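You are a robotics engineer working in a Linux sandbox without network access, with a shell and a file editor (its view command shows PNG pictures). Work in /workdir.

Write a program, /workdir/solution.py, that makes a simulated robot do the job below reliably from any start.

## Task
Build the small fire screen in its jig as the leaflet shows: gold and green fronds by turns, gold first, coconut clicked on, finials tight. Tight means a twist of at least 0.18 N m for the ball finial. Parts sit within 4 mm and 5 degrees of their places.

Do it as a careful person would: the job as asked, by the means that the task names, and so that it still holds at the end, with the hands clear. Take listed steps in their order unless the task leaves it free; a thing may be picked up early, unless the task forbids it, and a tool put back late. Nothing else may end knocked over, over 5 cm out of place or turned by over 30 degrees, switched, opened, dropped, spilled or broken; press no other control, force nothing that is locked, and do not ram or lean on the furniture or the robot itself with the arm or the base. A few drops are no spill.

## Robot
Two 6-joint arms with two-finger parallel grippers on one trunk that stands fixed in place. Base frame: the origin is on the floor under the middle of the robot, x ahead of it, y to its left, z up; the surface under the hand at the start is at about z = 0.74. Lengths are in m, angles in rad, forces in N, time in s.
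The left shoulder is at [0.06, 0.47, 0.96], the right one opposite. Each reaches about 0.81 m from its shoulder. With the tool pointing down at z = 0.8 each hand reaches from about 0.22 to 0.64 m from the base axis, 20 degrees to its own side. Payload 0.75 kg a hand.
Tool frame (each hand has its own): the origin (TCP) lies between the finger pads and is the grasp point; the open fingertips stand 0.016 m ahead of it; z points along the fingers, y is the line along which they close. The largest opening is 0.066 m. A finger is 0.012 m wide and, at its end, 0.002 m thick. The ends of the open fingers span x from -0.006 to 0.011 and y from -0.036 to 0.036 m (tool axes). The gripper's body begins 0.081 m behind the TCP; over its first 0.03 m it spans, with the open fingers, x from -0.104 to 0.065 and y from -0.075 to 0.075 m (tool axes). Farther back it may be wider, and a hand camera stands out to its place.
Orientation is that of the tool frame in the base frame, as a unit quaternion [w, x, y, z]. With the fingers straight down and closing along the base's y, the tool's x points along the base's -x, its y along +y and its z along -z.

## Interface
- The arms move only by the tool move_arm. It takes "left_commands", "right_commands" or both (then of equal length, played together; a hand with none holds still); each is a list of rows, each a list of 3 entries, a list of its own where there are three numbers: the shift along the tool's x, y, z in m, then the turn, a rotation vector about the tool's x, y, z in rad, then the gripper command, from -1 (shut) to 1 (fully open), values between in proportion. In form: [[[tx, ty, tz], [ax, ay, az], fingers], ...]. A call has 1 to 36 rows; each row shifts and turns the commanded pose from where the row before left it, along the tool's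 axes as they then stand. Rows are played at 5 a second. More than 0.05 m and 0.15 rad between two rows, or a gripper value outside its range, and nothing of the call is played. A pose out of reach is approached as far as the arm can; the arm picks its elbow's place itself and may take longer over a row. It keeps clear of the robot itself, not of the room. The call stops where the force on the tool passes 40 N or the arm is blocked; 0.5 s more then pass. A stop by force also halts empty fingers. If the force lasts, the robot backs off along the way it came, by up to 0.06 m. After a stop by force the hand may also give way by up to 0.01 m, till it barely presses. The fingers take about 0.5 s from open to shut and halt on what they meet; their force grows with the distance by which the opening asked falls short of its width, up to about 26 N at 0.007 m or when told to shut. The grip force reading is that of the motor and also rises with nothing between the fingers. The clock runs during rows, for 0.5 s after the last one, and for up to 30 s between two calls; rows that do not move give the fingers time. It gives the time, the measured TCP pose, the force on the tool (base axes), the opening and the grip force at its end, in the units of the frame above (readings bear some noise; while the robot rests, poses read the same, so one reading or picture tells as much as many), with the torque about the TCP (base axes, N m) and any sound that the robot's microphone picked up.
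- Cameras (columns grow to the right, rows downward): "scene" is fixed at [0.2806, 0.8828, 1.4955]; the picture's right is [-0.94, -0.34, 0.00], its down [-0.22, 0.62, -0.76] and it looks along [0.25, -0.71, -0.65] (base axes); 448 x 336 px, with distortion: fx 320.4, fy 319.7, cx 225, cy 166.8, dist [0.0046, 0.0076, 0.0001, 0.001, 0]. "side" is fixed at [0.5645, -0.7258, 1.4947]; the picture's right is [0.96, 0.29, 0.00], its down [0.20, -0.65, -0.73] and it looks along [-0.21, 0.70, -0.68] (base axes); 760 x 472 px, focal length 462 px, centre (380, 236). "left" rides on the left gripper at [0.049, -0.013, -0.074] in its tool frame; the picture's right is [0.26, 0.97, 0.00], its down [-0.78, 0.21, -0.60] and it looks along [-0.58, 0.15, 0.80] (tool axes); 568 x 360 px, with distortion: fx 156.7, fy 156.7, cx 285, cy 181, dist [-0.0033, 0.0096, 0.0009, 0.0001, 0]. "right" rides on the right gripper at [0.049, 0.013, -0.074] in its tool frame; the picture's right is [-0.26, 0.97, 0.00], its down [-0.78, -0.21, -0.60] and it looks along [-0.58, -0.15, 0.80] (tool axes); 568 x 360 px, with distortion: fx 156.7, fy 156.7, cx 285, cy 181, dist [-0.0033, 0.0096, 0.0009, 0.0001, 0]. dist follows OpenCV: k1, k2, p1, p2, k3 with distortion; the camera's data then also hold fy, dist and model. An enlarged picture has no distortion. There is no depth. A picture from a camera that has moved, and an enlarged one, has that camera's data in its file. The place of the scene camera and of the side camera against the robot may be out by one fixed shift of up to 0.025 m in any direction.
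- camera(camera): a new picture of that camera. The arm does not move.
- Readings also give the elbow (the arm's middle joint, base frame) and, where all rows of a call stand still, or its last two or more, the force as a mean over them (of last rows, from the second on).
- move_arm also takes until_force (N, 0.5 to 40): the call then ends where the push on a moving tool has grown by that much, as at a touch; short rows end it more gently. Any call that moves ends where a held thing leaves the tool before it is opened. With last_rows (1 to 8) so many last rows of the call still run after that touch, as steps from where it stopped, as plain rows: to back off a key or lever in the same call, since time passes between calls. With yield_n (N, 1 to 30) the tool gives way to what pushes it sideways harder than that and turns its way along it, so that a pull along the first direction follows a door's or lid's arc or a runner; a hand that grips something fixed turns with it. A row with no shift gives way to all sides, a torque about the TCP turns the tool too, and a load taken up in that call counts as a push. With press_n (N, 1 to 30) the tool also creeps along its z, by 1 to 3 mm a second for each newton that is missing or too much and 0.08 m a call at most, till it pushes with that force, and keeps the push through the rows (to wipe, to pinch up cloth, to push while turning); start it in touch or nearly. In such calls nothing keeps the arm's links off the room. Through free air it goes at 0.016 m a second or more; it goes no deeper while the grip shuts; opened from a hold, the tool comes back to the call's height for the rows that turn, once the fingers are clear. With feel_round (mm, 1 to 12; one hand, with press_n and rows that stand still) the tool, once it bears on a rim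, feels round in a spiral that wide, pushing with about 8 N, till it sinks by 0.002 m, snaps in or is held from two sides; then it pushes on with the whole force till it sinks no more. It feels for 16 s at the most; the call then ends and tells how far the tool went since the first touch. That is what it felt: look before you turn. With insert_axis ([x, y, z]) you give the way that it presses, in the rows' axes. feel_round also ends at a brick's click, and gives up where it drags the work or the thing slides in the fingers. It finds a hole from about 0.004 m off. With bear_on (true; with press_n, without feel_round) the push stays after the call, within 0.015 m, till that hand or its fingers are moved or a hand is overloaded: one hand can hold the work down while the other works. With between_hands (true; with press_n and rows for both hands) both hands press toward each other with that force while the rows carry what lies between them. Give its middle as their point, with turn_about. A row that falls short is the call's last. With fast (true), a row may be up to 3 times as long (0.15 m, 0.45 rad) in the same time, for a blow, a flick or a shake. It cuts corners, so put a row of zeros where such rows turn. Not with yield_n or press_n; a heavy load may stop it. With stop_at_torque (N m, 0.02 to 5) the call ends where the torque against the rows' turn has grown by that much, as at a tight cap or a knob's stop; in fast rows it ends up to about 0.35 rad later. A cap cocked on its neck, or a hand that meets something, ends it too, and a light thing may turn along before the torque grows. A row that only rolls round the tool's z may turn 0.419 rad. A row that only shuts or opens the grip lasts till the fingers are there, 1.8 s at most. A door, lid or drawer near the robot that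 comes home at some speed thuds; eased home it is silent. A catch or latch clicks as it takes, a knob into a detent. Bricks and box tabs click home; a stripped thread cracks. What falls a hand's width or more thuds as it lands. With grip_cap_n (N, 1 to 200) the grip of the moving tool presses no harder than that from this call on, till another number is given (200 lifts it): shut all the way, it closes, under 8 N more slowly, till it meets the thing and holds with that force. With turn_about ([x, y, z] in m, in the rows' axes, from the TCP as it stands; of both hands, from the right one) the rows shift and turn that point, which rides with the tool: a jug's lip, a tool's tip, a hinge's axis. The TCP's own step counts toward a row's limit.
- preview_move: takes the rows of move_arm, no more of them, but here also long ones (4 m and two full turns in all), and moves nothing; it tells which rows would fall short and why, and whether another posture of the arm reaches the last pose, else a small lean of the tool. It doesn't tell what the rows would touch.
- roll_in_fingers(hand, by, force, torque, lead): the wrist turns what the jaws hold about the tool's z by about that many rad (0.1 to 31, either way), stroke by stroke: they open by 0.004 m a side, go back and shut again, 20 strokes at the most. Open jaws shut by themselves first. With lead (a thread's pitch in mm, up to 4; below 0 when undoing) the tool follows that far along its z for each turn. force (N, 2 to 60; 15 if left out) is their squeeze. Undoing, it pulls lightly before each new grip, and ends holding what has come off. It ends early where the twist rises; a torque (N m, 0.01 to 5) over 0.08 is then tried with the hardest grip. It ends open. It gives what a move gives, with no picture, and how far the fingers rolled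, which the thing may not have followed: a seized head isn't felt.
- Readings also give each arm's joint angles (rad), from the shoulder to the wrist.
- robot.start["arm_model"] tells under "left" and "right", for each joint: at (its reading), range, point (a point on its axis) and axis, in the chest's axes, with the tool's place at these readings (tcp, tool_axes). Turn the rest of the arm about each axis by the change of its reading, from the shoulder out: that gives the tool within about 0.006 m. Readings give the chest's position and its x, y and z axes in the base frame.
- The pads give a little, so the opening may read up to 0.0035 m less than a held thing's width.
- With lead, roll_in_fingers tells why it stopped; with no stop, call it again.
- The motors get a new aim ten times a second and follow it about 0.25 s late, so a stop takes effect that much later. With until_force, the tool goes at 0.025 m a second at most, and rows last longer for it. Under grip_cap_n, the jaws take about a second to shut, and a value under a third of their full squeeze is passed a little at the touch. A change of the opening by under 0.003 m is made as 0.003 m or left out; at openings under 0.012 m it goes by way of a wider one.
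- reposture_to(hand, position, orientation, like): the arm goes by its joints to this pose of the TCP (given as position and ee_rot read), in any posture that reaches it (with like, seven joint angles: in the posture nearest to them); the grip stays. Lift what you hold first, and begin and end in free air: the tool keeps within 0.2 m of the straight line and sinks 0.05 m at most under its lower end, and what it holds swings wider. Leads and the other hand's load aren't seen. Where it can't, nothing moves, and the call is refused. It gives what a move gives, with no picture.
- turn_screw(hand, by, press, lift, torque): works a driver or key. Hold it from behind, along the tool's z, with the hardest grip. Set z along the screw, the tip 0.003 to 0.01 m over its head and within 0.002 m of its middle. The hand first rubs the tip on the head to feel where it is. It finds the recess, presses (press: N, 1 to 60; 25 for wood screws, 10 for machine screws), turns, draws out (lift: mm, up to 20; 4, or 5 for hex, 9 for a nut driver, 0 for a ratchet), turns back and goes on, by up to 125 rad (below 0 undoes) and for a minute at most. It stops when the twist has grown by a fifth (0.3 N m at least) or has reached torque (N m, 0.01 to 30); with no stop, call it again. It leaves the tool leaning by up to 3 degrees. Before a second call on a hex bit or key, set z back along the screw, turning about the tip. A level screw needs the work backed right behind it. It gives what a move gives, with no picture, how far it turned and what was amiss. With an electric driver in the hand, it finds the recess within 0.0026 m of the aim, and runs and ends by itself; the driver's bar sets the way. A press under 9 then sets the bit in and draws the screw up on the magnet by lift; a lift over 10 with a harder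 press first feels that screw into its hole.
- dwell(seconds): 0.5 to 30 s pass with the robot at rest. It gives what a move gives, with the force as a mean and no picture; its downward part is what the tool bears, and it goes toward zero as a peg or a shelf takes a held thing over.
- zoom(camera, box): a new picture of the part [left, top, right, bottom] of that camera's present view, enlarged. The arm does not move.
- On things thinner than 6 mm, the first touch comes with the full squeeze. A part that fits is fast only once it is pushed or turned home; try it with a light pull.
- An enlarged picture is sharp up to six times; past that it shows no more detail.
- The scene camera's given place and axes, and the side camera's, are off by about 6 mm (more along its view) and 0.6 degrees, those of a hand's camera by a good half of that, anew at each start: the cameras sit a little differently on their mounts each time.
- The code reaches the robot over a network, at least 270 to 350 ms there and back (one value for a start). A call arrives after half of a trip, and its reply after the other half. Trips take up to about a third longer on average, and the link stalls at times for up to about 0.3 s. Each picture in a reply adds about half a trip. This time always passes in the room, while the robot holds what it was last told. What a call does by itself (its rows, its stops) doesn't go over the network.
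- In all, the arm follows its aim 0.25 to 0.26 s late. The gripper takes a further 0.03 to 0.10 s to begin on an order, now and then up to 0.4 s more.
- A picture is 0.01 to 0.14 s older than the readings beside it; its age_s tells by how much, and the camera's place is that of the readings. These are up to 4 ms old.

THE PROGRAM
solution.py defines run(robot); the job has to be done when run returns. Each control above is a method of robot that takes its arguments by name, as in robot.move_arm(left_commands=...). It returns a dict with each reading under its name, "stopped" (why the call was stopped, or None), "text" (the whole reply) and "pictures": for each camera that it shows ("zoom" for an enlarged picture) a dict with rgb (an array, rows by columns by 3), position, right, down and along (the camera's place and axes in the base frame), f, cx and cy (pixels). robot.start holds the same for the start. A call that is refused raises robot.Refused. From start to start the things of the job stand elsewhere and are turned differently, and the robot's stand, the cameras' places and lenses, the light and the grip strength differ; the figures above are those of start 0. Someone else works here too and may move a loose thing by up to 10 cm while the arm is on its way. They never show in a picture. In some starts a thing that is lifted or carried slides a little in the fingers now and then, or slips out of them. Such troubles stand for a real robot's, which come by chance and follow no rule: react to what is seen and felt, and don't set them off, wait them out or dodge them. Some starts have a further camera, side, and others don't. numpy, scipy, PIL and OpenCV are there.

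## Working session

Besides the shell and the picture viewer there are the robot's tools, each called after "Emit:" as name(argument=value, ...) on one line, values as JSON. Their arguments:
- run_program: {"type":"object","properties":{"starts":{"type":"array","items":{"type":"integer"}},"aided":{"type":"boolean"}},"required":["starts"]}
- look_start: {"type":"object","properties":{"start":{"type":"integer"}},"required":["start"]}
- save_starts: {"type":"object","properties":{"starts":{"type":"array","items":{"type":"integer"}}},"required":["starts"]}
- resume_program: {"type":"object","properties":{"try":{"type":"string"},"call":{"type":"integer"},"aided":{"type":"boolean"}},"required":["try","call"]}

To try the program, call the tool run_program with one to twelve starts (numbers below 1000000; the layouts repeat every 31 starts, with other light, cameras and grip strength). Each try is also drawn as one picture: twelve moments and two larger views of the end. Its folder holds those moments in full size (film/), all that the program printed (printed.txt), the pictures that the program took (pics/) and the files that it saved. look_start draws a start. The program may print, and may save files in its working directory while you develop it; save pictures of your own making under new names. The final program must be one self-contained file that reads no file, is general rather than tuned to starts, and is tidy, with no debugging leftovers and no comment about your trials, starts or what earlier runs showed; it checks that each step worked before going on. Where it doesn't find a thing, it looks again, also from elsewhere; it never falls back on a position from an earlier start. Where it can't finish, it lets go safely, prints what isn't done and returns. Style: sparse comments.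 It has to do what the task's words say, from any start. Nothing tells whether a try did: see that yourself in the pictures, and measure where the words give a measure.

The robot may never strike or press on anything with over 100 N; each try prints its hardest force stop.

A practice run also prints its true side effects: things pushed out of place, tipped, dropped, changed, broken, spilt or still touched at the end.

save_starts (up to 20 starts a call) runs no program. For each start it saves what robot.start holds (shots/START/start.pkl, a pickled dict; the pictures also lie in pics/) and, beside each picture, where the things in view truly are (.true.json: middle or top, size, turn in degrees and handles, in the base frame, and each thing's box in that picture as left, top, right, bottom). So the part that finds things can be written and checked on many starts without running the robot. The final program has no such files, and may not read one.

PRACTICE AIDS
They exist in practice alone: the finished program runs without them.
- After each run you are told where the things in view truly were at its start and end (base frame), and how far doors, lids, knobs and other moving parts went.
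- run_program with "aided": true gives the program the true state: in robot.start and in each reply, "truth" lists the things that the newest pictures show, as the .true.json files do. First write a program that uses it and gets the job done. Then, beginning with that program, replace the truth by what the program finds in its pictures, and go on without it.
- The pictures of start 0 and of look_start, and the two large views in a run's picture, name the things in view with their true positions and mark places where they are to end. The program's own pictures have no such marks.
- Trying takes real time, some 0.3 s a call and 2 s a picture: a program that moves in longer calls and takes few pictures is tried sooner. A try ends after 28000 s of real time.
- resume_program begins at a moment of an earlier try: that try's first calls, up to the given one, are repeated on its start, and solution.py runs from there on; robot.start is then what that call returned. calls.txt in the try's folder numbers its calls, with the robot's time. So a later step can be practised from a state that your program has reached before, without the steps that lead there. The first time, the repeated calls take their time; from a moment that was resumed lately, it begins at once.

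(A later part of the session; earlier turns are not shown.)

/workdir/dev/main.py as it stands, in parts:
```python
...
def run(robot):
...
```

```bash
cd /workdir && cat src/k_fitting.py
```

```text
# ---------------------------------------------------------------- fitting

HOVER = 3 * MM
SNUG, TIGHT = 0.12, 0.2  # N m
LEANS = np.arange(-4, 13.1, 0.25) * DEG


class Fitting:
    """Slides the part that an arm holds into its seat."""

    def __init__(self, job, seat, leg):
        self.job, self.motion, self.seat, self.arm, self.part = job, job.motion, seat, leg.arm, leg.arm.held
        self.hosts, self.bend = [host.part for host in seat.hosts], np.sign(leg.q_to[4])
        self.spin = pose(rz(yaw_of(inv(seat.pose()) @ leg.target)))

    @property
    def height(self):
        return self.seat.misfit(self.part.pose)[0]

    def tool_for(self, M):
        """The tool pose that gives the part this pose, leaning no more than reach and an overloaded shoulder demand."""
        arm, height = self.arm, self.seat.misfit(M)[0]
        lead = self.part.lead(arm.grip, -4.5 * DEG * np.clip((self.seat.depth - height) / 0.012, 0, 1))
        T = pose(ry(-LEANS) @ M[:3, :3], M[:3, 3]) @ self.spin @ lead @ inv(self.part.local)
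        q = arm.solve(T, self.bend)
        reserve = 1.5 * DEG * arm.overloaded(q[LEANS == 0]) * np.clip(height / self.seat.depth, 0, 1)
        rise = arm.overloaded(arm.q) * np.maximum(arm.q[1] - q[:, 1], 0)
        k = np.argmin(np.abs(LEANS - reserve) + 3 * rise + 3 * np.maximum(0.02 - leeway(q), 0))
        if LEANS[k]: note('    lean', round(LEANS[k] / DEG, 2), arm.overloaded(q[k]), q[k])  #dev
        return T[k]

    def tool_at(self, height):
        return self.tool_for(self.seat.pose(height))

    def look(self, slack, count=2, around=()):
        self.job.require(self.part, slack, count, self.hosts, around)

    def seated(self, within=None):
        note('  misfit', np.array(self.seat.misfit(self.part.pose)) / (MM, MM, DEG), miss(self.part.pose, self.seat.pose() @ self.spin))  #dev
        return self.seat.fits(self.part.pose, within)

    def engaged(self):
        """Whether the part would stay on its host if let go."""
        return self.seated(self.seat.depth - 9 * MM)

    def partway(self):
        """Whether a part that has stalled is far enough in to be let go and gripped anew."""
        return self.seated(max(self.seat.depth / 2, self.seat.depth - 0.014))

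    def run(self, begun):
        seat, M = self.seat, self.part.pose
        seat.visits = seat.visits + 1 if begun else 1
        (height, aside, _), turn = seat.misfit(M), apart(seat.pose() @ self.spin, M)[1]
        if not begun and (height > seat.depth + 0.03 or aside > 0.02 or turn > 15 * DEG or self.bend * self.arm.q[4] < 0):
            self.arrive()
        try:
            self.insert(begun)
        except Trouble:
            if not (self.arm.held and self.engaged()):
                self.withdraw()
                raise
        self.finish()

    def insert(self, begun):
        for attempt in range(3):
            if attempt or not begun:
                self.hover()
            if self.enter() or self.partway():
                return
            self.withdraw()
        raise Trouble(f'the {self.part.name} does not go in')

    def withdraw(self):
        for height in np.arange(self.height, self.seat.depth + HOVER, 7 * MM) if self.arm.held else ():
            self.motion.glide(self.arm, [self.tool_at(height + 7 * MM)], 0.005, push=3)

    def arrive(self):
        seat, moves = self.seat, self.seat.approach()
        self.motion.travel(self.arm, self.tool_for(moves[-1] @ seat.pose()), self.bend)
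        for stretch in [moves[2:-1], moves[:2]] if len(moves) > 1 else [moves[:0]]:
            self.look((1.5, 1), 3, [seat.pose() @ self.spin])
            if len(stretch):
                self.motion.glide(self.arm, [self.tool_for(move @ seat.pose()) for move in stretch[::-1]])
                self.arm.settle(0.35)

    def hover(self):
        arm, seat = self.arm, self.seat
        self.motion.glide(arm, [self.tool_at(seat.depth + k * HOVER) for k in (2, 1)])
        arm.settle(0.5)
        self.look((0.5, 0.3), 2, [seat.pose(seat.depth - 0.01) @ self.spin])
        self.motion.home_in(arm, lambda: self.tool_at(seat.depth + HOVER), self.part.local[:3, 3])

    def shake(self, force):
        keyed, M = len(self.seat.spins) == len(self.hosts) == 1, self.seat.pose(self.height - MM)
        shakes = [pose(rz(3 * DEG * np.sin(1.5 * a) * keyed), 1.5 * MM * rz(a) @ EX) for a in np.linspace(0, 4 * np.pi, 13)]
        self.motion.glide(self.arm, M @ np.array(shakes + [np.eye(4)]) @ inv(M) @ self.tool_for(M), 0.005, push=-force)

    def lower(self, level, slack):
        """Lowers the part to this height, shaking it where it stalls; true if it is then seen within slack of it."""
        arm, depth, stalls = self.arm, self.seat.depth, 0
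        for _ in range(14):
            before = self.height
            sunk = max(depth - before, 0)
            if stalls:
                self.shake(2 + 3 * stalls)
            else:
                T = self.tool_at(max(depth - 1.5 * sunk - 5 * MM, level))
                self.motion.glide(arm, [T], 0.005, push=-3 * (sunk > 2 * MM and level < 0.01))
            note('  level', stalls, round(self.height * 1e3, 1))  #dev
            stalls = stalls + 1 if before - self.height < min(3 * MM, 0.5 * (before - level)) else 0
            if self.height < level + MM + 2 * MM * stalls or stalls > 1:
                self.motion.glide(arm, [self.tool_at(self.height)])
                self.look((1.5, 1))
                if self.seated(level + slack + 0.7 * MM * stalls):
                    return True
                if stalls > 2 or self.height < level:
                    break
        return False

    def enter(self):
        return self.lower(0, (1.5 + 2 * self.part.cocks) * MM)

    def release(self):
        self.part.attach(self.hosts[0], doubt(1, 0.7))
        self.arm.held, self.part.sunk, self.part.wobble = None, self.seat.depth, doubt(2 if self.part.cocks else 0.3, 0.15)

    def finish(self):
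        self.release()
        self.job.let_go(self.arm, self.part)
        self.look((1 + 2 * self.part.cocks, 0.7))
        if not self.seated():
            raise Trouble(f'the {self.part.name} does not sit in its place')


class Clicking(Fitting):
    """Presses the coconut on, no harder than it takes to snap."""

    def __init__(self, job, seat, leg):
        super().__init__(job, seat, leg)
        self.hosts += [s.part for s in job.seats if 'frond' in s.name][-3:]

    def engaged(self):
        return 'snap' in self.motion.heard or 'click' in self.motion.heard

    def partway(self):
        return False

    def arrive(self):
        self.motion.heard = ''
        super().arrive()

    def enter(self):
        if not self.engaged() and self.lower(2 * MM, 1.5 * MM):
            for force in (10, 14, 18, 22, 26):
                if not self.engaged():
                    self.motion.glide(self.arm, [self.tool_at(self.height - 0.5 * MM)] * 2, push=-force)
            self.motion.glide(self.arm, [self.tool_at(self.height)])
        return self.engaged()

    def release(self):
        super().release()
        self.part.put(self.hosts[0], self.seat.offset, doubt(0.5, 0.5))


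class Standing(Fitting):
    """Stands the panel against the near wall of its channel, where it leans least."""
    bias = -3.5 * MM

    def tool_at(self, height):
        return self.tool_for(shift(np.interp(height, (0.006, 0.016), (self.bias, 0))) @ self.seat.pose(height))

    def enter(self):
        lean = tilt_of(self.tool_at(0) @ self.part.local)
        return self.lower(np.interp(lean / DEG, (4, 8, 13), (0, 0.007, 0.0095)), 1.5 * MM)

    def finish(self):
        """Guides the panel upright between loose fingers, as the arm may only have reached by leaning it."""
        arm, motion, seat = self.arm, self.motion, self.seat
        T = shift(self.bias / 2) @ pose(rz(yaw_of(seat.pose())), seat.pose()[:3, 3]) @ self.spin @ inv(self.part.local)
        T = np.array([turn_about(-2 * lean * EY, apply(T, 6 * MM * EZ)) @ T for lean in LEANS])
        k = np.argmin(np.abs(LEANS) + 3 * np.maximum(0.03 - leeway(arm.solve(T)), 0))
        if abs(self.part.pose[1, 3] - seat.pose()[1, 3]) > 2 * MM:
            self.shake(-2)
        self.release()
        motion.glide(arm, [arm.tool.pose])
        motion.set_fingers(arm, 8 * MM + 0.028 * abs(LEANS[k]))
        motion.home_in(arm, lambda: T[k])
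        self.part.put(self.hosts[0], seat.offset, 0)
        self.job.let_go(arm, self.part)
        panel_lean(self.job)
        if not self.seated():
            raise Trouble('the panel does not sit in its channel')


def panel_lean(job):
    """Measures how far the panel's top edge lies behind the line between the uprights."""
    panel, top = job.seat('panel').part or job.loose('panel')[0], job.seat('plain rail')
    panel.put(panel.parent, pose(rz(np.pi / 2), panel.local[:3, 3] * (0, 1, 1)), doubt((1, 0.2, 0), (2, 0.3, 1)))
    starts = [turn_about(a * DEG * EY, panel.local[:3, 3]) for a in (0, 1.5, -1.5, 3.2, -3.2)]
    job.require(panel, (0.1, 0.3), 3, [host.part for host in top.hosts], (), starts)
    lean = apply(inv(top.pose()) @ panel.pose, 0.2 * EZ)[0]
    note('  panel lean', round(lean * 1e3, 1), 'abs', round(panel.pose[0, 2] * 200, 1), 'rail', round(panel.parent.pose[0, 2] * 200, 1), 'base', (panel.local[:3, 3] * 1e3).round(1))  #dev
    return lean


def rock_panel(job, side, beyond):
    """With a fingertip on the near (-1) or far (1) face of the tipped panel, takes its top edge somewhat beyond upright."""
    motion, panel, options = job.motion, job.seat('panel').part, [(np.inf, None, None)]
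    base = pose(rz(yaw_of(panel.parent.pose)), job.seat('panel').pose()[:3, 3])
    ways = itertools.product(np.linspace(-0.12, 0.12, 9), (0.16, 0.19), range(-40, 41, 20), range(0, 91, 6), (0, 90, -90))
    T = np.array([aim((0, y, z), *angles) for y, z, *angles in ways])
    girth = np.abs(T[:, 0, :2]) @ (6 * MM, 2 * MM) + 2.4 * MM
    start, end = (base @ pose(p=np.outer(side * (girth + x), EX)) @ T @ at(-3.5, 0, -15.5) for x in (0.028, -beyond))
    sweeps = np.stack([start @ shift(z=-BACK_OFF), start, end], 1)
    for arm in job.arms:
        free = leeway(arm.solve(sweeps, 1)).min(1)
        cost = 3 * np.abs(T[:, 0, 2] - (side < 0)) + 3 * np.exp(-free / 0.12) + 0.5 * job.planner.rng.random(len(T))
        best = np.argsort(cost)[:300]
        clear = [hand_gap(solids, poses, np.zeros(len(best)), 0.012)
                 for solids, poses in ((job.planner.solids(panel), sweeps[best]), (as_solids([panel]), sweeps[best, :2]))]
        cost = np.where((free[best] > 0.06) & (not arm.held), cost[best] + crowding(0.5 * np.minimum(*clear) - MM), np.inf)
        options.append((cost.min(), arm, sweeps[best[cost.argmin()]]))
    cost, arm, sweep = min(options, key=lambda option: option[0])
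    note('rock', side, cost, arm and (arm.name, sweep[-1][:3, 2].round(2).tolist(), (apply(inv(base) @ sweep[-1], 0.0155 * EZ) * 1e3).round()))  #dev
    if arm:
        motion.park(job.other(arm))
        motion.travel(arm, sweep[0], 1, 0)
        motion.home_in(arm, lambda: sweep[1])
        motion.glide(arm, sweep[[2, 2, 2]], 0.003)
        motion.glide(arm, sweep[1::-1], 0.006)


class Capping(Fitting):
    """Lowers the top rail, swerving with the uprights so that its channel catches the leaning panel."""

    def __init__(self, job, seat, leg):
        super().__init__(job, seat, leg)
        self.hosts.append(job.seat('panel').part)

    def partway(self):
        return self.engaged()

    def tool_at(self, height):
        edge = inv(self.seat.pose()) @ self.hosts[-1].pose @ at(z=200, R=rz(-np.pi / 2))
        share = np.interp(height, (0.002, 0.008, 0.016, 0.019), (0, 1, 1, 0))
        swerve = 1.25 * share * edge[0, 3]  # the panel rocks along a little
        roll = np.clip((np.clip(swerve, -3.5 * MM, 3.5 * MM) - swerve) / 0.014, -9 * DEG, 9 * DEG)
        aside = pose(rz(share * yaw_of(edge)), np.clip(swerve + 0.014 * roll, -6.5 * MM, 6.5 * MM) * EX)
        return self.tool_for(self.seat.pose(height) @ aside @ turn_about(roll * EY, 3 * MM * EZ))

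    def enter(self):
        if self.height > 0.021 and not self.lower(0.019, 3 * MM):
            return False
        if abs(panel_lean(self.job)) > 5 * MM or self.height > 8 * MM:
            self.motion.glide(self.arm, [self.tool_at(0.016)], 0.003, push=3 * (self.height < 0.013))
            self.look((1.5, 1))
            self.motion.home_in(self.arm, lambda: self.tool_at(0.014), self.part.local[:3, 3])
        return self.lower(0.008, 2 * MM) and self.lower(0, 1.5 * MM)

    def finish(self):
        """A rail that has come to rest on the panel's edge drops home once the panel is pushed under its channel."""
        self.release()
        self.job.let_go(self.arm, self.part)
        for push in range(4):
            if push:
                rock_panel(self.job, -1, 2.5 * MM * push)
            self.job.require(self.part, (3, 1.5), 2, self.hosts[:2], (), [np.eye(4), shift(z=-self.height)])
            lean = panel_lean(self.job)
            if self.height < 7 * MM or lean > -2 * MM:
                break
        if not self.seated() or abs(lean) > 5 * MM:
            raise Trouble('the top rail does not sit on the panel')


class Screwing(Fitting):
    """Sets a finial on its thread and turns it stroke by stroke, the hand circling about the upright's axis."""
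    opening, press = 0.05, 4

    def arc(self, T):
        """The turns about the seat's axis that the hand can make from this pose, in clockwise order."""
        arm, M, angles = self.arm, self.seat.pose(), np.arange(120, -121, -6) * DEG
        poses = M @ pose(rz(angles)) @ inv(M) @ T
        q, solids = arm.solve(poses, self.bend), self.job.planner.solids(self.part)
        clear = hand_gap(solids, poses[:, None], np.full(len(q), self.opening), 0.01)
        clear = np.minimum(clear, gap(solids, *arm_balls(*arm.links(q)[:2]), 0.01))
        free = leeway(arm.solve(np.array([poses, shift(z=0.02) @ poses, poses @ shift(z=-BACK_OFF)]), self.bend)).min(0)
        good = (free > 0.05) & (q[:, 2] > 0.62) & (clear > 4 * MM) & (np.abs(np.gradient(q, axis=0)).max(1) < 0.4) | (angles == 0)
        stretch = np.cumsum(~good)
        return angles[good & (stretch == stretch[angles == 0])]

    def circle(self, angles, height):
        return self.seat.pose(height) @ pose(rz(angles)) @ self.grasp

    def hover(self):
        self.grasp = self.spin @ inv(self.part.local)
        angles = self.arc(self.circle(0, 0))
        self.motion.glide(self.arm, self.circle(angles[angles >= 0][::-1], self.seat.depth + 3 * HOVER))
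        self.spin = pose(rz(angles[0])) @ self.spin
        super().hover()

    def enter(self):
        for force in (3, 6):
            if self.height > self.seat.depth:
                self.motion.glide(self.arm, [self.tool_at(self.seat.depth - 4 * MM)], 0.005)
                self.shake(force)
                self.look((1.5, 1))
        return self.seated(self.seat.depth + MM)

    def stroke(self, angles, **options):
        """Turns the finial through these angles and goes back with open fingers; gives the twist, or None after a stop."""
        arm, motion = self.arm, self.motion
        if not arm.held:
            motion.home_in(arm, lambda: self.circle(angles[0], self.height))
            motion.set_fingers(arm, 0)
        try:
            reply = motion.glide(arm, self.circle(angles, self.height), push=-self.press, **options)
            note('stroke', len(angles) * 6 - 6, options, round(arm.width * 1e3, 1), reply[arm.name + '_gripper_force'], reply[arm.name + '_wrist_torque'][2], bool(reply['stopped']), self.press)  #dev
            if self.press > Screwing.press and not reply['stopped']:
                motion.glide(arm, [arm.tool.pose])
        finally:
            if arm.held:
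                self.release()
            motion.set_fingers(arm, self.opening)
        arm.settle(bool(reply['stopped']))
        poses = self.circle(self.angles, self.height)
        motion.glide(arm, poses[norm(rotvec(inv(poses) @ arm.tool.pose)).argmin()::-1])
        arm.settle(0.35)
        return None if reply['stopped'] else reply[arm.name + '_wrist_torque'][2]

    def tighten(self):
        """Long strokes run the finial down. A stop makes the wrist spring back, so short strokes without one end the work."""
        idle, hard, short, before = [0.09], [], 0, np.inf
        self.stroke(self.angles[self.angles <= 0], stop_at_torque=TIGHT)
        for k in range(int(45 * np.pi / max(np.ptp(self.angles), 1))):
            if k % 6 == 0:
                self.look((1, 1.5))
                if not self.seated(self.seat.depth + 2 * MM):
                    break
                if before - self.height < 0.75 * MM:
                    self.press = min(self.press + 7, 15)  # so that the upright no longer turns along
                before = self.height
            long = self.angles[:14] if self.height < 2.5 * MM else self.angles
            twist = self.stroke(self.angles[:7]) if short else self.stroke(long, stop_at_torque=SNUG + 0.03)
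            excess = np.inf if twist is None else twist - np.median(idle)
            if excess < SNUG:
                idle, short = idle + [twist], max(short - 1, 0)
                continue
            hard, short = hard + [excess] * (short > 0), 2
            if twist and (np.sum(np.greater(hard, TIGHT)) > 1 or len(hard) > 7):
                return True
        return False

    def finish(self):
        self.grasp = self.spin @ inv(self.part.local)
        self.angles = self.arc(self.circle(0, 0))
        tight = self.tighten()
        self.job.let_go(self.arm, self.part)
        self.look((1, 1.5))
        if not (tight and self.seated(4.5 * MM)):
            raise Trouble('the finial is not screwed down tight')


FITTINGS = {'coconut': Clicking, 'panel': Standing, 'plain rail': Capping, 'finial': Screwing}
```

```bash
cd /workdir/dev && cat > t.py <<'E'
import subprocess,resource,sys
subprocess.run(['python','p5.py',sys.argv[1]],stdout=subprocess.DEVNULL)
print(resource.getrusage(resource.RUSAGE_CHILDREN).ru_maxrss/1e3)
E
python t.py 32 & python t.py 41; wait; cd ..; cat solution.py; free -m; df -h /workdir | tail -1; rm -rf dev/src_019; cp -r src dev/src_019
```

```text
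589.208
596.148
import sys
sys.path.insert(0,'/workdir/dev')
from main import run
               total        used        free      shared  buff/cache   available
Mem:            3984         426        3349          13         475        3558
Swap:              0           0           0
/dev/vda        252G   13G   69G  16% /
```

```bash
cd /workdir && cat src/g_plan.py
```

```text
# ---------------------------------------------------------------- planning

BACK_OFF = 45 * MM
PIVOT_TORQUE = np.array([0.3, 0.08, 0.3])  # N m that the pads bear about the tool's axes
ROOM = Shape(room_shape())
TABLE_EDGE = -0.28  # from the middle of the jig
FINGER_COVER = Cover(FINGERS[0], lambda X: 3.5 * MM - 0.08 * X[:, 2])
PALM_COVER = Cover(PALM, lambda X: 9 * MM + 0.1 * np.maximum(-0.11 - X[:, 2], 0))
PAD_POINTS = np.array([(2.5 + 0.07 * z + s * (10 - 0.27 * z), 0.092 * (15.5 - z), z)
                       for z in (15, 11, 6, 0, -7, -15, -25, -36, -48) for s in np.linspace(-1, 1, 5)]) * MM
HAND_HULL = np.concatenate([PALM.corners[ConvexHull(PALM.corners).vertices], FINGERS[0].corners[FINGERS[0].corners[:, 2] > 0]])


class Trouble(Exception):
    """A move could not be planned or did not work out."""
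    setback = 0


class Lost(Trouble):
    """A part is nowhere to be seen."""
    setback = 7


def opening_for(width):
    return np.maximum(width + 11 * MM, 17 * MM)


def hand_balls(opening):
    """Balls round hands of these openings, in the tool's frame."""
    finger = FINGER_COVER.centres + np.multiply.outer(opening, EY / 2)[..., None, :]
    palm = np.broadcast_to(PALM_COVER.centres, finger.shape[:-2] + PALM_COVER.centres.shape)
    return np.concatenate([finger, finger * (1, -1, 1), palm], -2), np.concatenate([FINGER_COVER.radii] * 2 + [PALM_COVER.radii])


def arm_balls(upper, fore):
    line = np.linspace(0.04, FOREARM, 7)[:, None] * EZ
    return np.concatenate([apply(upper, line[3:]), apply(fore, line)], -2), np.full(11, 0.05)


def gap(solids, X, radii, limit):
    """Least clearance, up to limit, of each set of balls along the first axis."""
    flat, radii = X.reshape(-1, 3), np.broadcast_to(radii, X.shape[:-1]).ravel()
    least, pad = radii + limit, radii.max() + limit
    low, high = flat.min(0) - pad, flat.max(0) + pad
    for shape, M, _ in solids:
        middle, half = apply(M, shape.middle), np.abs(M[:3, :3]) @ shape.half
        if (middle - half < high).all() and (middle + half > low).all():
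            i = np.flatnonzero((flat[:, 2] - least < middle[2] + half[2]) & (np.abs(flat[:, 1] - middle[1]) < half[1] + least))
            least[i] = shape.distance(apply(inv(M), flat[i]), least[i])
    return (least - radii).reshape(len(X), -1).min(1)


def hand_gap(solids, T, opening, limit):
    """Least clearance of each open hand over its row of poses, by surface points and corners where its balls come close."""
    clear, spread = np.full(len(T), limit), pose(p=np.outer(opening, EY / 2))[:, None]
    corners = KDTree(np.concatenate([apply(M, shape.corners) for shape, M, _ in solids]), balanced_tree=False)
    for cover, M in ((PALM_COVER, T), (FINGER_COVER, T @ spread), (FINGER_COVER, T @ np.diag([1, -1, 1, 1]) @ spread)):
        X = apply(M, cover.centres)
        coarse = gap(solids, X.reshape(-1, 1, 3), np.resize(cover.radii, (X.size // 3, 1)), limit).reshape(X.shape[:-1])
        hopeful = (clear > -3 * MM) & (coarse.min((1, 2)) > -0.013)
        i, j, k = np.nonzero((coarse < 0.6 * limit) & hopeful[:, None, None])
        if len(i):
            nearest = apply(inv(M)[i, j], corners.data[corners.query(X[i, j, k], [1])[1]])
            coarse[i, j, k] = np.minimum(gap(solids, apply(M[i, j], cover.members[k]), cover.grain, limit),
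                                         gap([(cover.shape, np.eye(4), 0)], nearest, cover.grain, limit))
        clear = np.minimum(clear, coarse.min((1, 2)))
    return clear


def above_table(poses, G):
    """For each grasp and each pose of its part, whether the hand stays off the table."""
    return np.all([(G[:, :3] @ (*X, 1)) @ poses[:, 2, :3].T + poses[:, 2, 3] > TABLE_Z for X in HAND_HULL], 0)


def strain(weight, lever, T):
    """How hard a weight at this lever, given in the tool's frame, twists the pads; 1 is all that they bear."""
    return np.sum((weight * cross(lever, T[..., 2, :3]) / PIVOT_TORQUE) ** 2, -1)


def crowding(clearance):
    return np.where(clearance > 0, 4 * np.exp(-clearance / (2 * MM)), np.inf)


def elbowing(givers, takers):
    """A rough cost of how close the two hands come, for each pair of grips."""
    axis, girth = np.outer([0.005, -0.04, -0.09], EZ), np.array([0.007, 0.024, 0.04])
    distance = cdist(*(apply(grips.pose, axis).reshape(-1, 3) for grips in (givers, takers)))
    room = (distance.reshape(len(givers), 3, len(takers), 3) / (girth[:, None, None] + girth)).min((1, 3))
    cost = 6 / np.maximum(room, 1) ** 3 + 12 * np.exp(-cdist(givers.point, takers.point) / 0.02)
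    return np.where((room > 1) & (givers.arm[:, None] != takers.arm), cost, np.inf)


def soft_least(costs):
    return -np.logaddexp.reduce(-costs, axis=1)


def hands_apart(width, takers, widths):
    """Cost of hands at these poses in the frame of another, which holds something of this width and then backs off."""
    giver = [(shape, shift(y=side * opening / 2, z=-back * BACK_OFF), 0) for shape, side in zip(FINGERS + [PALM], (1, -1, 0))
             for opening, back in ((width, 0), (opening_for(width), 0), (opening_for(width), 0.7))]
    T = np.stack([takers @ shift(z=-k * BACK_OFF) for k in (0, 0.4, 1)], 1)
    return crowding((hand_gap(giver, T, opening_for(widths), 0.016) - 3 * MM) / 2)


class Station:
    """What it costs each grip to take or leave a part at each of some poses; clearances are checked on demand."""

    def __init__(self, planner, part, grips, poses, way, solids):
        self.planner, self.part, self.grips, self.poses, self.way, self.solids = planner, part, grips, poses, way, solids
        shape = len(grips), len(poses)
        self.cost, self.q, self.checked = np.full(shape, np.inf), np.zeros(shape + (6,)), np.zeros(shape, bool)
        wrists = np.swapaxes(apply(poses, grips.pose[:, :3, 3] - HAND * grips.pose[:, :3, 2]), 0, 1)
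        above, mark = above_table(poses, grips.pose), np.zeros(shape)
        for k, arm in enumerate(planner.arms):
            entries = np.argwhere((grips.arm == k)[:, None] & (norm(wrists - arm.shoulder) < 0.61) & above)
            for g, i in np.array_split(entries.T, len(entries) // 4000 + 1, axis=1):
                T = poses[i] @ grips.pose[g]
                mark[g, i] = np.sum(T * np.sqrt(np.arange(2, 18)).reshape(4, 4), (1, 2)) + k
                self.rate_postures(arm, T, g, i)
        self.twin = np.unique(mark.round(8), return_inverse=True)[1].reshape(shape)

    def rate_postures(self, arm, T, g, i):
        weight, lever = self.part.weight, ((self.part.balance - self.grips.point[g])[:, None] @ self.grips.pose[g, :3, :3])[:, 0]
        for bend in (1, -1):
            q = arm.solve(T, bend)
            j = np.flatnonzero(leeway(q) > 0.04)
            others = arm.solve(self.sweep(T[j])[:, 3:], bend)
            free = np.minimum(leeway(q[j]), leeway(others).min(1))
            swing = np.abs(np.diff(np.insert(others, 1, q[j], 1), axis=1)).max((1, 2))
            cost = 3 * np.exp(-free / 0.12) + swing ** 2 + 0.05 * np.abs(q[j][:, [3, 5]]).sum(1) + (bend < 0)
            cost += 3 * strain(weight, lever[j], T[j]) + 6 * np.maximum(q[j, 2] - 2.5, 0)
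            cost += 3 * np.clip(shoulder_load(q[j], weight, lever[j]) - LIFT_LIMIT + 0.4, 0, 0.8)
            better = (free > 0.04) & (swing < 1.3) & (cost < self.cost[g[j], i[j]])
            j = j[better]
            self.cost[g[j], i[j]], self.q[g[j], i[j]] = cost[better], q[j]

    def sweep(self, T):
        """Tool poses: at the part, three on the way back from it, then along the part's way."""
        backs = [T @ shift(z=-k * BACK_OFF) for k in (0, 0.25, 0.6, 1)]
        return np.stack(backs + [step @ T for step in self.way], 1)

    def check(self, g, i):
        """Adds the cost of tight clearances, also to entries with the same tool pose; true if the first had it already."""
        done, new = self.checked[g[0], i[0]], ~self.checked[g, i] & np.isfinite(self.cost[g, i])
        if new.any():
            twins, first = np.unique(self.twin[g[new], i[new]], return_index=True)
            g, i = g[new][first], i[new][first]
            grips, extra = self.grips[g], np.zeros(self.twin.max() + 1)
            clear = hand_gap(self.solids, self.sweep(self.poses[i] @ grips.pose), grips.width + 7 * MM, 0.011)
            for k, arm in enumerate(self.planner.arms):
                j = grips.arm == k
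                if j.any():
                    clear[j] = np.minimum(clear[j], gap(self.solids, *arm_balls(*arm.links(self.q[g[j], i[j]])[:2]), 0.012))
            itself, pads = [(self.part.shape, np.eye(4), 0)], PAD_POINTS + np.outer(grips.width, EY / 2)[:, None]
            own = hand_gap(itself, self.sweep(grips.pose)[:, :4], opening_for(grips.width), 0.004)
            berth = self.part.cocks * np.clip(0.2 * (-2 * MM - PAD_POINTS[:, 2]), 0, 4 * MM)
            pinch = gap(itself, apply(grips.pose, np.concatenate([pads, pads * (1, -1, 1)], 1)), np.tile(berth, 2), 0.001)
            extra[twins] = crowding(0.7 * (clear + self.planner.daring))
            extra[twins] += np.where(grips.taken, 0, np.where(pinch > -0.7 * MM, crowding(own) - 0.5, np.inf))
            self.cost += extra[self.twin]
            self.checked |= extra[self.twin] > 0
        return done

    def guarded(self, surcharge):
        return self.cost + surcharge * ~self.checked

    def best(self, g):
        return g, self.cost[g].argmin(-1)

    def variety(self, count, bias=0):
        """Some good grips that differ from each other."""
        bias = bias + self.grips.cost + 1.5 * np.log(self.planner.rng.random(len(self.grips)))
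        for _ in range(25):
            total = bias + self.cost.min(1)
            g, i = self.best(np.argsort(total)[:min(count, np.isfinite(total).sum())])
            new = ~self.checked[g, i]
            if not new.any():
                break
            self.check(g[new], i[new])
        return g[self.checked[g, i] & np.isfinite(self.cost[g, i])]


class Leg:
    """One grip on a part, from where it is taken to where it is left."""

    def __init__(self, kind, source, g, goal, h, i):
        self.kind, self.grip, self.arm = kind, goal.grips[h], goal.planner.arms[goal.grips.arm[h]]
        self.q_from, self.way_out = source.q[g], source.way
        self.q_to, self.target, self.way_in = goal.q[h, i], goal.poses[i], goal.way


def upward(height):
    return pose(p=np.outer(np.linspace(0, height, int(height / 0.03) + 2)[1:], EZ))


class Planner:
    def __init__(self, scene, arms):
        self.scene, self.arms, self.rng, self.daring = scene, arms, scene.rng, 0.0

    def solids(self, *left_out):
        return as_solids([b for b in self.scene.known() if b not in left_out]) + [(ROOM, np.eye(4), 0)]

    def grips(self, part):
        """The part's grasps for either arm; for a held part, the first is the grip that it is in."""
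        tables = [Rows(**vars(part.grasps), arm=np.full(len(part.grasps), k), taken=np.zeros(len(part.grasps), bool))
                  for k in range(2)]
        grips = Rows.join([tables[0][:1]] + tables)
        for k, arm in enumerate(self.arms):
            if arm.held is part:
                grips.pose[0], grips.width[0], grips.arm[0], grips.taken[0] = inv(part.local), arm.grip.width, k, True
                grips.point[0] = apply(inv(arm.grip.pose @ part.local), arm.grip.point)
                grips.cost[0], grips.firm[0] = 0, arm.grip.firm
        for G in part.shunned:
            D = inv(G) @ grips.pose[1:]
            grips.cost[1:] += 3 * np.exp(-norm(rotvec(D)) / 0.4 - norm(D[:, :3, 3]) / 0.02)
        return grips

    def opening(self, part, T, width):
        """As wide an opening as there is room for round a part."""
        openings, poses = np.linspace(opening_for(width), width + 7 * MM, 3), [T @ shift(z=-k * BACK_OFF) for k in (0, 0.3)]
        clear = hand_gap(self.solids(part), np.array([poses] * 3), openings, 0.009)
        return openings[np.argmax(np.minimum(clear, (openings - width) / 2) + 0.1 * openings)]

    def way_out(self, part, solids):
        """Shifts that lift a part clear; one that lies under something is first drawn sideways."""
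        if part.parent is not self.scene.ground:
            return upward(part.sunk + 12 * MM)
        X = apply(part.pose, part.shape.surface(300)[0])
        sideways = [0 * EZ] + [rz(a) @ EX * d for d in (0.015, 0.03, 0.05, 0.08) for a in np.arange(12) * np.pi / 6]
        ways = np.array([[*np.linspace(h * EZ, h * EZ + s, 5), *np.linspace(h * EZ + s, 0.07 * EZ + s, 7)[1:]]
                         for s in sideways for h in (0.004, 0.012, 0.024)])
        if gap(solids, X + ways[0][:, None], 0, 0.004).min() > 2 * MM:
            return upward(0.03)
        clear = gap(solids, X[::2] + ways.reshape(-1, 1, 3), 0, 0.004).reshape(len(ways), -1)
        return pose(p=ways[np.argmin(np.sum((0.004 - clear) ** 2, 1) + 3e-4 * norm(ways[:, -1, :2]))][::2])

    def unhindered(self, part, spots, coming):
        """Resting poses at those spots where the table, the jig or a rack has room."""
        jig, M = self.scene.jig, part.resting_poses(self.rng, len(spots))
        M[:, :2, 3] = spots - M[:, :2, :3] @ part.shape.middle
        M = M[part.rests_well(M)]
        X = apply(M, part.dots)
        local, floor = apply(inv(jig.pose), X), np.full(len(M), TABLE_Z)
        inside = ((local[..., 0] > TABLE_EDGE + 0.02) & (np.abs(local[..., 1]) < 0.6)).all(1)
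        for board in self.scene.known():
            if board is jig or 'rack' in board.name:
                local, low, high = apply(inv(board.pose), X)[..., :2], board.shape.low[0], board.shape.high[0]
                floor[((local > low[:2] + 5 * MM) & (local < high[:2] - 5 * MM)).all((1, 2))] += high[2]
        M[:, 2, 3] = floor - (M[:, 2, :3] @ part.shape.corners.T).min(1)
        X = apply(M, part.dots)
        raised = np.concatenate([X[..., :2], np.maximum(X[..., 2:], floor[:, None, None] + 0.018)], -1)
        clear = np.minimum(gap(self.solids(part), raised, 0, 0.02), gap(coming, X, 0.04, 0.02))
        return M[inside & (clear > 0.015)]

    def free_poses(self, part, coming, count=300):
        """Resting poses clear of what is there and what is coming; where they are scarce, more are sought next to them."""
        rng = self.rng
        spots = self.scene.jig.pose[:2, 3] + rng.triangular((-0.3, -0.6), (-0.2, -0.1), (0.15, 0.6), (5000, 2))
        M = self.unhindered(part, spots, coming)
        if 0 < len(M) < count:
            spots = rng.normal(rng.choice(apply(M, part.shape.middle[None])[:, 0, :2], 5000), 0.012)
            M = np.concatenate([M, self.unhindered(part, spots, coming)])
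        return M[:count]

    def meeting_poses(self, part, count=500):
        """Poses in the free air between the arms and over the table; a part that is already held there comes first."""
        edge = self.scene.jig.pose[0, 3] + TABLE_EDGE
        middle = self.rng.uniform((edge + 0.07 * (part.weight < 3), -0.15, 0.92), (edge + 0.2, 0.2, 1.16), (count, 3))
        poses = pose(Rotation.random(count, self.rng).as_matrix(), middle) @ pose(p=-part.balance)
        if norm(middle - part.middle).min() < 0.06 and any(arm.held is part for arm in self.arms):
            poses[0] = part.pose
        return poses[gap(self.solids(part), apply(poses, part.cover.centres), part.cover.radii, 0.03) > 0.025]

    def relay(self, kind, source, goal, poses):
        """The cheapest two legs by way of one of the poses: handed over there, or laid down and taken anew."""
        grips, handed = source.grips, kind == 'hand over'
        bar = np.where(above_table(poses[:60], grips.pose).any(1), 0, np.inf)
        a = source.variety(50, bar)
        taking = (grips.cost + source.cost.min(1))[a]
        worse = np.minimum(taking - taking.min(initial=np.inf), 24) / 3
        b = goal.variety(100, soft_least(elbowing(grips, grips[a]) + worse) if handed else bar)
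        if min(len(a), len(b)) == 0:
            return np.inf, []
        middle = Station(self, source.part, grips[np.concatenate([a, b])], poses, upward(0.025), goal.solids)
        pair = taking[:, None] + (grips.cost + goal.cost.min(1))[b]
        between, doubtful = inv(grips.pose[a])[:, None] @ grips.pose[b], np.full(pair.shape, handed)
        if handed:
            middle.cost[:, 1:] += 3 * np.allclose(poses[0], source.part.pose)
            pair += elbowing(grips[a], grips[b])
        for k in range(30):
            cost = middle.guarded(0.03 * k * k).astype(np.float32)
            total = np.float32(pair + 0.03 * k * k * doubtful)[..., None] + cost[:len(a), None] + cost[len(a):]
            total = total.reshape(-1, len(poses))
            best, i = np.argsort(total.min(1))[:25], np.argsort(total.min(0))[:25]
            best, i = np.append(best, total[:, i].argmin(0)), np.append(total[best].argmin(1), i)
            g, h = np.unravel_index(best, pair.shape)
            if np.isinf(total[best[0], i[0]]):
                break
            settled = middle.check(g, i) & middle.check(h + len(a), i) & ~doubtful[g[0], h[0]]
            for width in set(grips.width[a[g[doubtful[g, h]]]]):
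                j = doubtful[g, h] & (grips.width[a[g]] == width)
                pair[g[j], h[j]] += hands_apart(width, between[g[j], h[j]], grips.width[b[h[j]]])
            doubtful[g, h] = False
            if settled:
                first = Leg(kind, source, source.best(a[g[0]]), middle, g[0], i[0])
                second = Leg('fit', middle, (h[0] + len(a), i[0]), goal, *goal.best(b[h[0]]))
                if not handed or self.arms_apart(first, second):
                    return total[best[0], i[0]] + (4 if handed else source.part.laying_cost), [first, second]
                middle.cost[:, i[0]] += 1
        return np.inf, []

    def detour(self, source, goal, spots):
        """A first step where two legs do not suffice: the part is laid down in the open or passed to the other hand."""
        part, grips = source.part, source.grips
        cost, legs = self.relay('lay down', source, source, spots) if np.isfinite(part.laying_cost) else (np.inf, [])
        if not legs:
            anywhere = Station(self, part, grips, self.meeting_poses(part, 20), upward(0.01), source.solids)
            ends = goal.variety(30)
            anywhere.cost += soft_least(elbowing(grips, grips[ends]) + (grips.cost + goal.cost.min(1))[ends])[:, None]
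            anywhere.cost[~grips.firm] = np.inf
            cost, legs = self.relay('hand over', source, anywhere, self.meeting_poses(part))
        for leg in legs[1:]:
            leg.kind = 'keep'
        return cost + 15, legs

    def arms_apart(self, first, second):
        giver, taker = first.arm.links(first.q_to), second.arm.links(second.q_from)
        return all(gap([(LINK, one[1], 0), (PALM, one[2], 0)], *arm_balls(other[0][None], other[1][None]), 0.05) > 0.04
                   for one, other in ((giver, taker), (taker, giver)))

    def source(self, part, solids, lifting=True):
        grips = self.grips(part)
        held = grips.taken[0]
        way = self.way_out(part, solids) if lifting and not held else upward(4 * MM)
        source = Station(self, part, grips, part.pose[None], way, solids)
        if held:
            source.cost[:, 0], source.checked[:] = np.where(grips.taken, 0, np.inf), True
        elif part.cocks and lifting and isinstance(part.parent, Body):
            # Lifted by its blade, a frond tends to lock on its post, above all with the fingers across the blade.
            across = np.sum(unit(grips.point) * grips.pose[:, :3, 2], 1) > -0.93
            source.cost[:, 0] += (norm(grips.point[:, :2]) > 0.015) * np.where(across | bool(part.shunned), 100, 20)
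            source.cost[~grips.firm] = np.inf
        return source

    def aside(self, part, coming):
        """The legs of laying a part down away from the coming solids."""
        source = self.source(part, self.solids(part))
        legs = self.detour(source, source, self.free_poses(part, coming))[1]
        note('aside', part.name, [describe(leg) for leg in legs[:1]], [leg.target[:3, 3] for leg in legs[:1]])  #dev
        return legs

    def legs(self, part, seat, coming=(), going=()):
        """Cost and legs of bringing a part to a seat, once the coming solids are there and the going parts are not."""
        targets, way = seat.resumed(part) if seat.bears(part) else (seat.targets(), seat.way())
        source = self.source(part, [*self.solids(part, *going), *coming], not seat.bears(part))
        grips, plans = source.grips, [(np.inf, [])]
        goal = Station(self, part, grips, targets, way, source.solids)
        goal.cost += np.where(grips.firm[:, None], tilt_of(inv(targets[0]) @ targets) / DEG, np.inf)
        goal.cost += 5 * (part.weight > 3) * np.exp(-leeway(goal.q) / 0.25)
        long_way_round = np.abs((goal.q - source.q)[..., 3::2].sum(-1)) > 3.3
        goal.cost += long_way_round * (part.weight * norm(part.balance - grips.point)[:, None] / PIVOT_TORQUE[1]) ** 2
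        for k in range(40):
            taking, leaving = source.guarded(0.01 * k * k), goal.guarded(0.01 * k * k)
            total = grips.cost + taking[:, 0] + leaving.min(1)
            g = np.argsort(total)[:min(50 + 5 * k, np.isfinite(total).sum())]
            if len(g) == 0:
                break
            i = leaving[g].argmin(1)
            if source.check(*source.best(g)) & goal.check(g, i):
                plans.append((total[g[0]], [Leg('fit', source, source.best(g[0]), goal, g[0], i[0])]))
                break
        if plans[-1][0] > (60 if part.weight > 3 else 9) and not seat.bears(part):
            spots = self.free_poses(part, coming)
            plans.append(self.relay('hand over', source, goal, self.meeting_poses(part)))
            if min(cost for cost, _ in plans) > part.laying_cost + 4 < np.inf:
                plans.append(self.relay('lay down', source, goal, spots))
            if min(cost for cost, _ in plans) > 80 and np.isfinite(goal.cost).any():
                plans.append(self.detour(source, goal, spots))
        note('plan', part.name, np.array([c for c, _ in plans[1:]]), [describe(leg) for leg in min(plans, key=lambda plan: plan[0])[1]])  #dev
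        return min(plans, key=lambda plan: plan[0])

    def route(self, arm, goal, opening):
        """Corners of a clear path in joint space; the wrist straightens only in free air, as a move of its own."""
        other, held = self.arms[1 - self.arms.index(arm)], arm.held
        solids = self.solids(held) + as_solids(other.solids)
        X, radii = hand_balls(opening)
        carried = len(X)
        if held:
            X, radii = np.concatenate([X, apply(held.local, held.cover.centres)]), np.concatenate([radii, held.cover.radii])

        def twist(q):
            if not held:
                return np.zeros(len(q))
            return strain(held.weight, held.local[:3, :3] @ (held.balance - arm.grip.point), arm.links(q)[2])

        def clearance(q):
            upper, fore, tool = arm.links(q)
            Y, (limbs, thickness) = apply(tool, X), arm_balls(upper, fore)
            clear = gap(solids, np.concatenate([Y, limbs], 1), np.concatenate([radii, thickness]), 0.02)
            own = np.concatenate([apply(inv(upper), Y), apply(inv(fore), Y[:, carried:])], 1)
            return np.minimum(clear, gap([(LINK, np.eye(4), 0)], own, 0, 0.02))

        def sweep(a, b):
            return norm(apply(arm.links(a)[2], X[::6]) - apply(arm.links(b)[2], X[::6])).max(-1)

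        def passable(q):
            wanted = np.min([c - 1.5 * MM + 0.08 * sweep(q, end) for c, end in zip(tight, ends)], 0)
            return (clearance(q) > np.minimum(wanted, 0.016)) & (twist(q) < max(twist(ends).max(), 0.4) + count / 60)

        def open_edge(a, b):
            line = np.linspace(a, b, 5)
            line = np.linspace(a, b, int(4 * sweep(line[1:], line[:-1]).max() / 0.015) + 4)[1:-1]
            return passable(line[1::5]).all() and passable(line).all()

        ends = np.array([arm.q, goal])
        tight, rng, count = clearance(ends), self.rng, 24
        if arm.q[4] * goal[4] > 0 and open_edge(*ends):
            return list(ends)
        for count in (24, 60, 120):
            side = rng.integers(2, size=count)
            moves = rng.uniform((-0.7, -0.5, 0), (0.3, 0.5, 1), (count, 3)) * rng.uniform(0.03, 0.3, (count, 1))
            side[:8], moves[:8] = [0, 1] * 4, np.outer(np.repeat([0.03, 0.07, 0.13, 0.22], 2), EZ)
            share = np.where(np.arange(count) < 0.7 * count, side, rng.random(count))
            along = np.array([blend(*arm.links(ends)[2], t) for t in share])
            raised = arm.solve(pose(p=moves) @ along, np.sign(ends[side, 4]))
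            mix = rng.random((count, 1)) + 0.25 * rng.normal(size=(count, 6))
            between = mix * ends[0] + (1 - mix) * ends[1] + rng.normal(size=(count, 6)) * count / 200
            between[:, 1:3] += rng.uniform((-0.9, 0), (-0.1, 0.6), (count, 2))
            flips = between[:count // 3 * (arm.q[4] * goal[4] < 0)] * (1, 1, 1, 1, 0, 1)
            nodes = np.concatenate([raised, between] + [flips + (0, 0, 0, 0, bend, 0) for bend in (0.25, -0.25)])
            nodes = np.concatenate([ends, nodes[(leeway(nodes) > 0.03) & passable(nodes)]])
            change = np.abs(nodes[:, None] - nodes)
            length = norm(change * (2, 2, 2, 1, 1, 0.7)) + 0.2
            length[(np.outer(nodes[:, 4], nodes[:, 4]) < 0) & (np.delete(change, 4, -1).max(-1) > 0)] = np.inf
            length += 50 * (arm.overloaded(nodes) & (nodes[:, 1, None] < nodes[:, 1]))
            cleared = set()
            for _ in range(3 * count):
                distance, before = dijkstra(length, indices=1, return_predecessors=True)
                if np.isinf(distance[0]):
                    break
                path = [0]
                while path[-1] != 1:
                    path.append(before[path[-1]])
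                for i, j in zip(path, path[1:]):
                    if (i, j) not in cleared and not open_edge(nodes[i], nodes[j]):
                        length[i, j] = length[j, i] = np.inf
                        length[[i, j]] += 0.15
                        break
                    cleared.add((i, j))
                else:
                    return list(nodes[path])
        raise Trouble(f'no clear path for the {arm.name} arm')
```

```bash
cd /workdir && cat dev/p5.py | head -60
```

```text
"kinematic run: perfect tracking, no pictures"
from p1 import *
import lib,traceback
def getworld(n):
    if '_' not in n: return world(n)
    from rp import at_ck
    n,k=(n+'@0').split('@')[:2]; return at_ck(n.replace('_','_start'),int(k))
def kin(J,only,log):
    M=J.motion; clock=[0]; want=[0]
    def reply(stop=None,text=''): return {'stopped':stop,'text':text,**{a+k:[0,0,0] for a in('left','right') for k in('_wrist_force','_wrist_torque','_gripper_force')}}
    def play(paths,opening=None,**o):
        clock[0]+=.2*max(map(len,paths.values()))+.9
        for a,p in paths.items():
            if opening is not None: a.width=a.opening=opening
            setq(a,p[-1])
        M.heard+=' click'
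        if o and log[-1][:1]!='~': log.extend(['','~%d'%(6*max(map(len,paths.values())))])
        r=reply('torque' if 'stop_at_torque' in o else None)
        for a in('left','right'): r[a+'_wrist_torque']=[0,0,.4]
        return r
    def call(control,**k):
        if 'like' in k: a=J.sight.hands[k['hand']]; setq(a,np.delete(k['like'],2)*a.signs); clock[0]+=3
        return reply()
    def fingers(a,o,f=0): a.opening=o; a.width=o or want[0]; setq(a,a.q); clock[0]+=1.5; return reply()
    take=J.take
    def take2(part,leg,l): want[0]=leg.grip.width; log.append(leg.arm.name[0].upper()+{'fit':'','lay down':'_','hand over':'>','keep':'k'}[leg.kind]); take(part,leg,l)
    def press(a,f):
        if a.held and a.held.name=='coconut': setq(a,a.solve(shift(z=-J.seats[12].misfit(a.held.pose)[0])@a.tool.pose))
        M.heard+=' click'; return reply()
    def check(p,*a,**k):
        if p.name=='finial' and isinstance(p.parent,Body): p.put(p.parent,at(z=227.5),doubt(1,1))
        clock[0]+=2; return True
    M.play,M.call,M.set_fingers,M.press,J.take,J.sight.check=play,call,fingers,press,take2,check
    M.robot.reposture_to=M.robot.move_arm=M.robot.dwell=None
    def hunt(p,l=0): raise Trouble('?')
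    J.sight.hunt=hunt; lib.print=lambda e:log.append('!'+str(e).replace('the ','')[:28]+'!')
    out=[]
    for seat in [None]+J.seats:
        name=seat.name if seat else 'clear'; t=time.time(); log.clear()
        if not only or any(o in name for o in only):
            J.planner.daring=0.
            for _ in range(8):
                try:
                    if name=='plain rail' and not _:
                        keep=NOTE[0]; NOTE[0]=lambda *a: a[0]=='rock' and log.extend(['',f'{a[2]:.1f} {a[3] and (a[3][0][0],a[3][1],a[3][2][1:].tolist())} ']); rock_panel(J,1,.002)
                        r=J.loose(name)[0]; was=r.parent,r.local.copy(); h=seat.hosts[0].part; r.put(h,inv(h.pose)@shift(-.004)@seat.pose(.011),0); rock_panel(J,-1,.0075); r.put(*was,0); NOTE[0]=keep
                    J.fill(seat) if seat else J.clear_jig()
                except Trouble as e: lib.print(e)
                ok=seat.part if seat else J.jig_clear
                if ok: break
            if len([l for l in log if l[:1] not in '~'])>2 or not ok or time.time()-t>8: out.append(''.join(w[:2] for w in name.split()[:2])+':'+''.join(log)+('' if ok else ' FAIL')+(f'({time.time()-t:.0f}s)' if time.time()-t>8 else ''))
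        if seat and not seat.part:
            for a in J.arms: a.held=None; a.width=.066; setq(a,a.solve(lookouts(a.side)[-1],1))
            part=[b for b in J.scene.bodies if b.name==seat.name and b not in[s.part for s in J.seats]][0]
            h=seat.hosts[0].part; part.put(h,inv(h.pose)@seat.pose(),doubt(.1,.1)); part.found=True; seat.part=part
    return ' '.join(out)+f' sim {clock[0]:.0f}'
if __name__=='__main__':
  ns=[a for a in sys.argv[1:] if a[0].isdigit()]
  for n in ns:
    J=getworld(n); NOTE[0]=print if len(ns)==1 else lambda *a:0; t=time.time()
```

```bash
cd /workdir && head -20 src/a_geom.py; grep -n "def distance" -A16 src/*.py | head -40
```

```text
"""Builds the small fire screen in its jig with two arms, guided by shape models fitted to the pictures."""
import itertools
from collections import Counter, namedtuple
from contextlib import suppress
from functools import cached_property

import cv2
import numpy as np
from scipy.interpolate import CubicSpline
from scipy.sparse.csgraph import dijkstra
from scipy.spatial import ConvexHull, KDTree
from scipy.spatial.distance import cdist
from scipy.spatial.transform import Rotation

TABLE_Z = 0.74
MM = 0.001
DEG = np.pi / 180
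EX, EY, EZ = np.eye(3)
OTHER, TABLE, WOOD, DARK, STEEL, WHITE, COPPER, BRASS, BRONZE, GOLD, GREEN, ROBOT, MESH = range(13)

src/a_geom.py:261:    def distance(self, X, limit):
src/a_geom.py-262-        """Roughly the signed distance of points from the solid, capped at limit."""
src/a_geom.py-263-        limit = np.broadcast_to(limit, len(X))
src/a_geom.py-264-        out = np.array(limit, float)
src/a_geom.py-265-        near = np.flatnonzero((np.abs(X - self.middle) - self.half).max(1) < limit)
src/a_geom.py-266-        Y = X[near]
src/a_geom.py-267-        d2 = np.sum(Y * Y, 1)[:, None] - 2 * Y @ self.centre.T + np.sum(self.centre ** 2, 1)
src/a_geom.py-268-        i, c = np.nonzero(d2 < (self.radius + limit[near, None]) ** 2)
src/a_geom.py-269-        boxed = norm(np.maximum(np.maximum(self.low[c] - Y[i], Y[i] - self.high[c]), 0))
src/a_geom.py-270-        keep = boxed < limit[near[i]]
src/a_geom.py-271-        i, c, boxed = i[keep], c[keep], boxed[keep]
src/a_geom.py-272-        d = ((self.planes[c, :, :3] @ Y[i, :, None])[..., 0] - self.planes[c, :, 3]).max(1)
src/a_geom.py-273-        np.minimum.at(out, near[i], np.where(boxed > 0, np.maximum(d, boxed), d))
src/a_geom.py-274-        return out
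src/a_geom.py-275-
src/a_geom.py-276-
src/a_geom.py-277-class Cover:
--
src/l_job.py:192:        def distance(other):
src/l_job.py-193-            return norm((other.middle - part.middle)[:2])
src/l_job.py-194-        near = [b for b in self.loose() if b is not part and b.known and b.laying_cost < np.inf and distance(b) < 0.17]
src/l_job.py-195-        near.sort(key=distance)
src/l_job.py-196-        for k, other in enumerate(near[:4]):
src/l_job.py-197-            if self.planner.legs(part, seat, going=near[:k + 1])[1]:
src/l_job.py-198-                self.planner.daring = 0.0
src/l_job.py-199-                return self.set_aside(other, [(ELBOW_ROOM, shift(*part.middle[:2], TABLE_Z), 0), *self.coming(self.seats)])
src/l_job.py-200-
src/l_job.py-201-    def fill(self, seat):
src/l_job.py-202-        """Plans and carries out the way of the part that is easiest to bring to a seat."""
src/l_job.py-203-        parts = self.loose(seat.name)
src/l_job.py-204-        for arm in self.arms:
src/l_job.py-205-            if arm.held and arm.held not in parts:
src/l_job.py-206-                self.set_aside(arm.held, self.coming(self.seats))
src/l_job.py-207-        parts = [b for b in parts if self.holder(b)] or [b for b in parts if seat.bears(b)] or parts
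src/l_job.py-208-        for part in parts:
```

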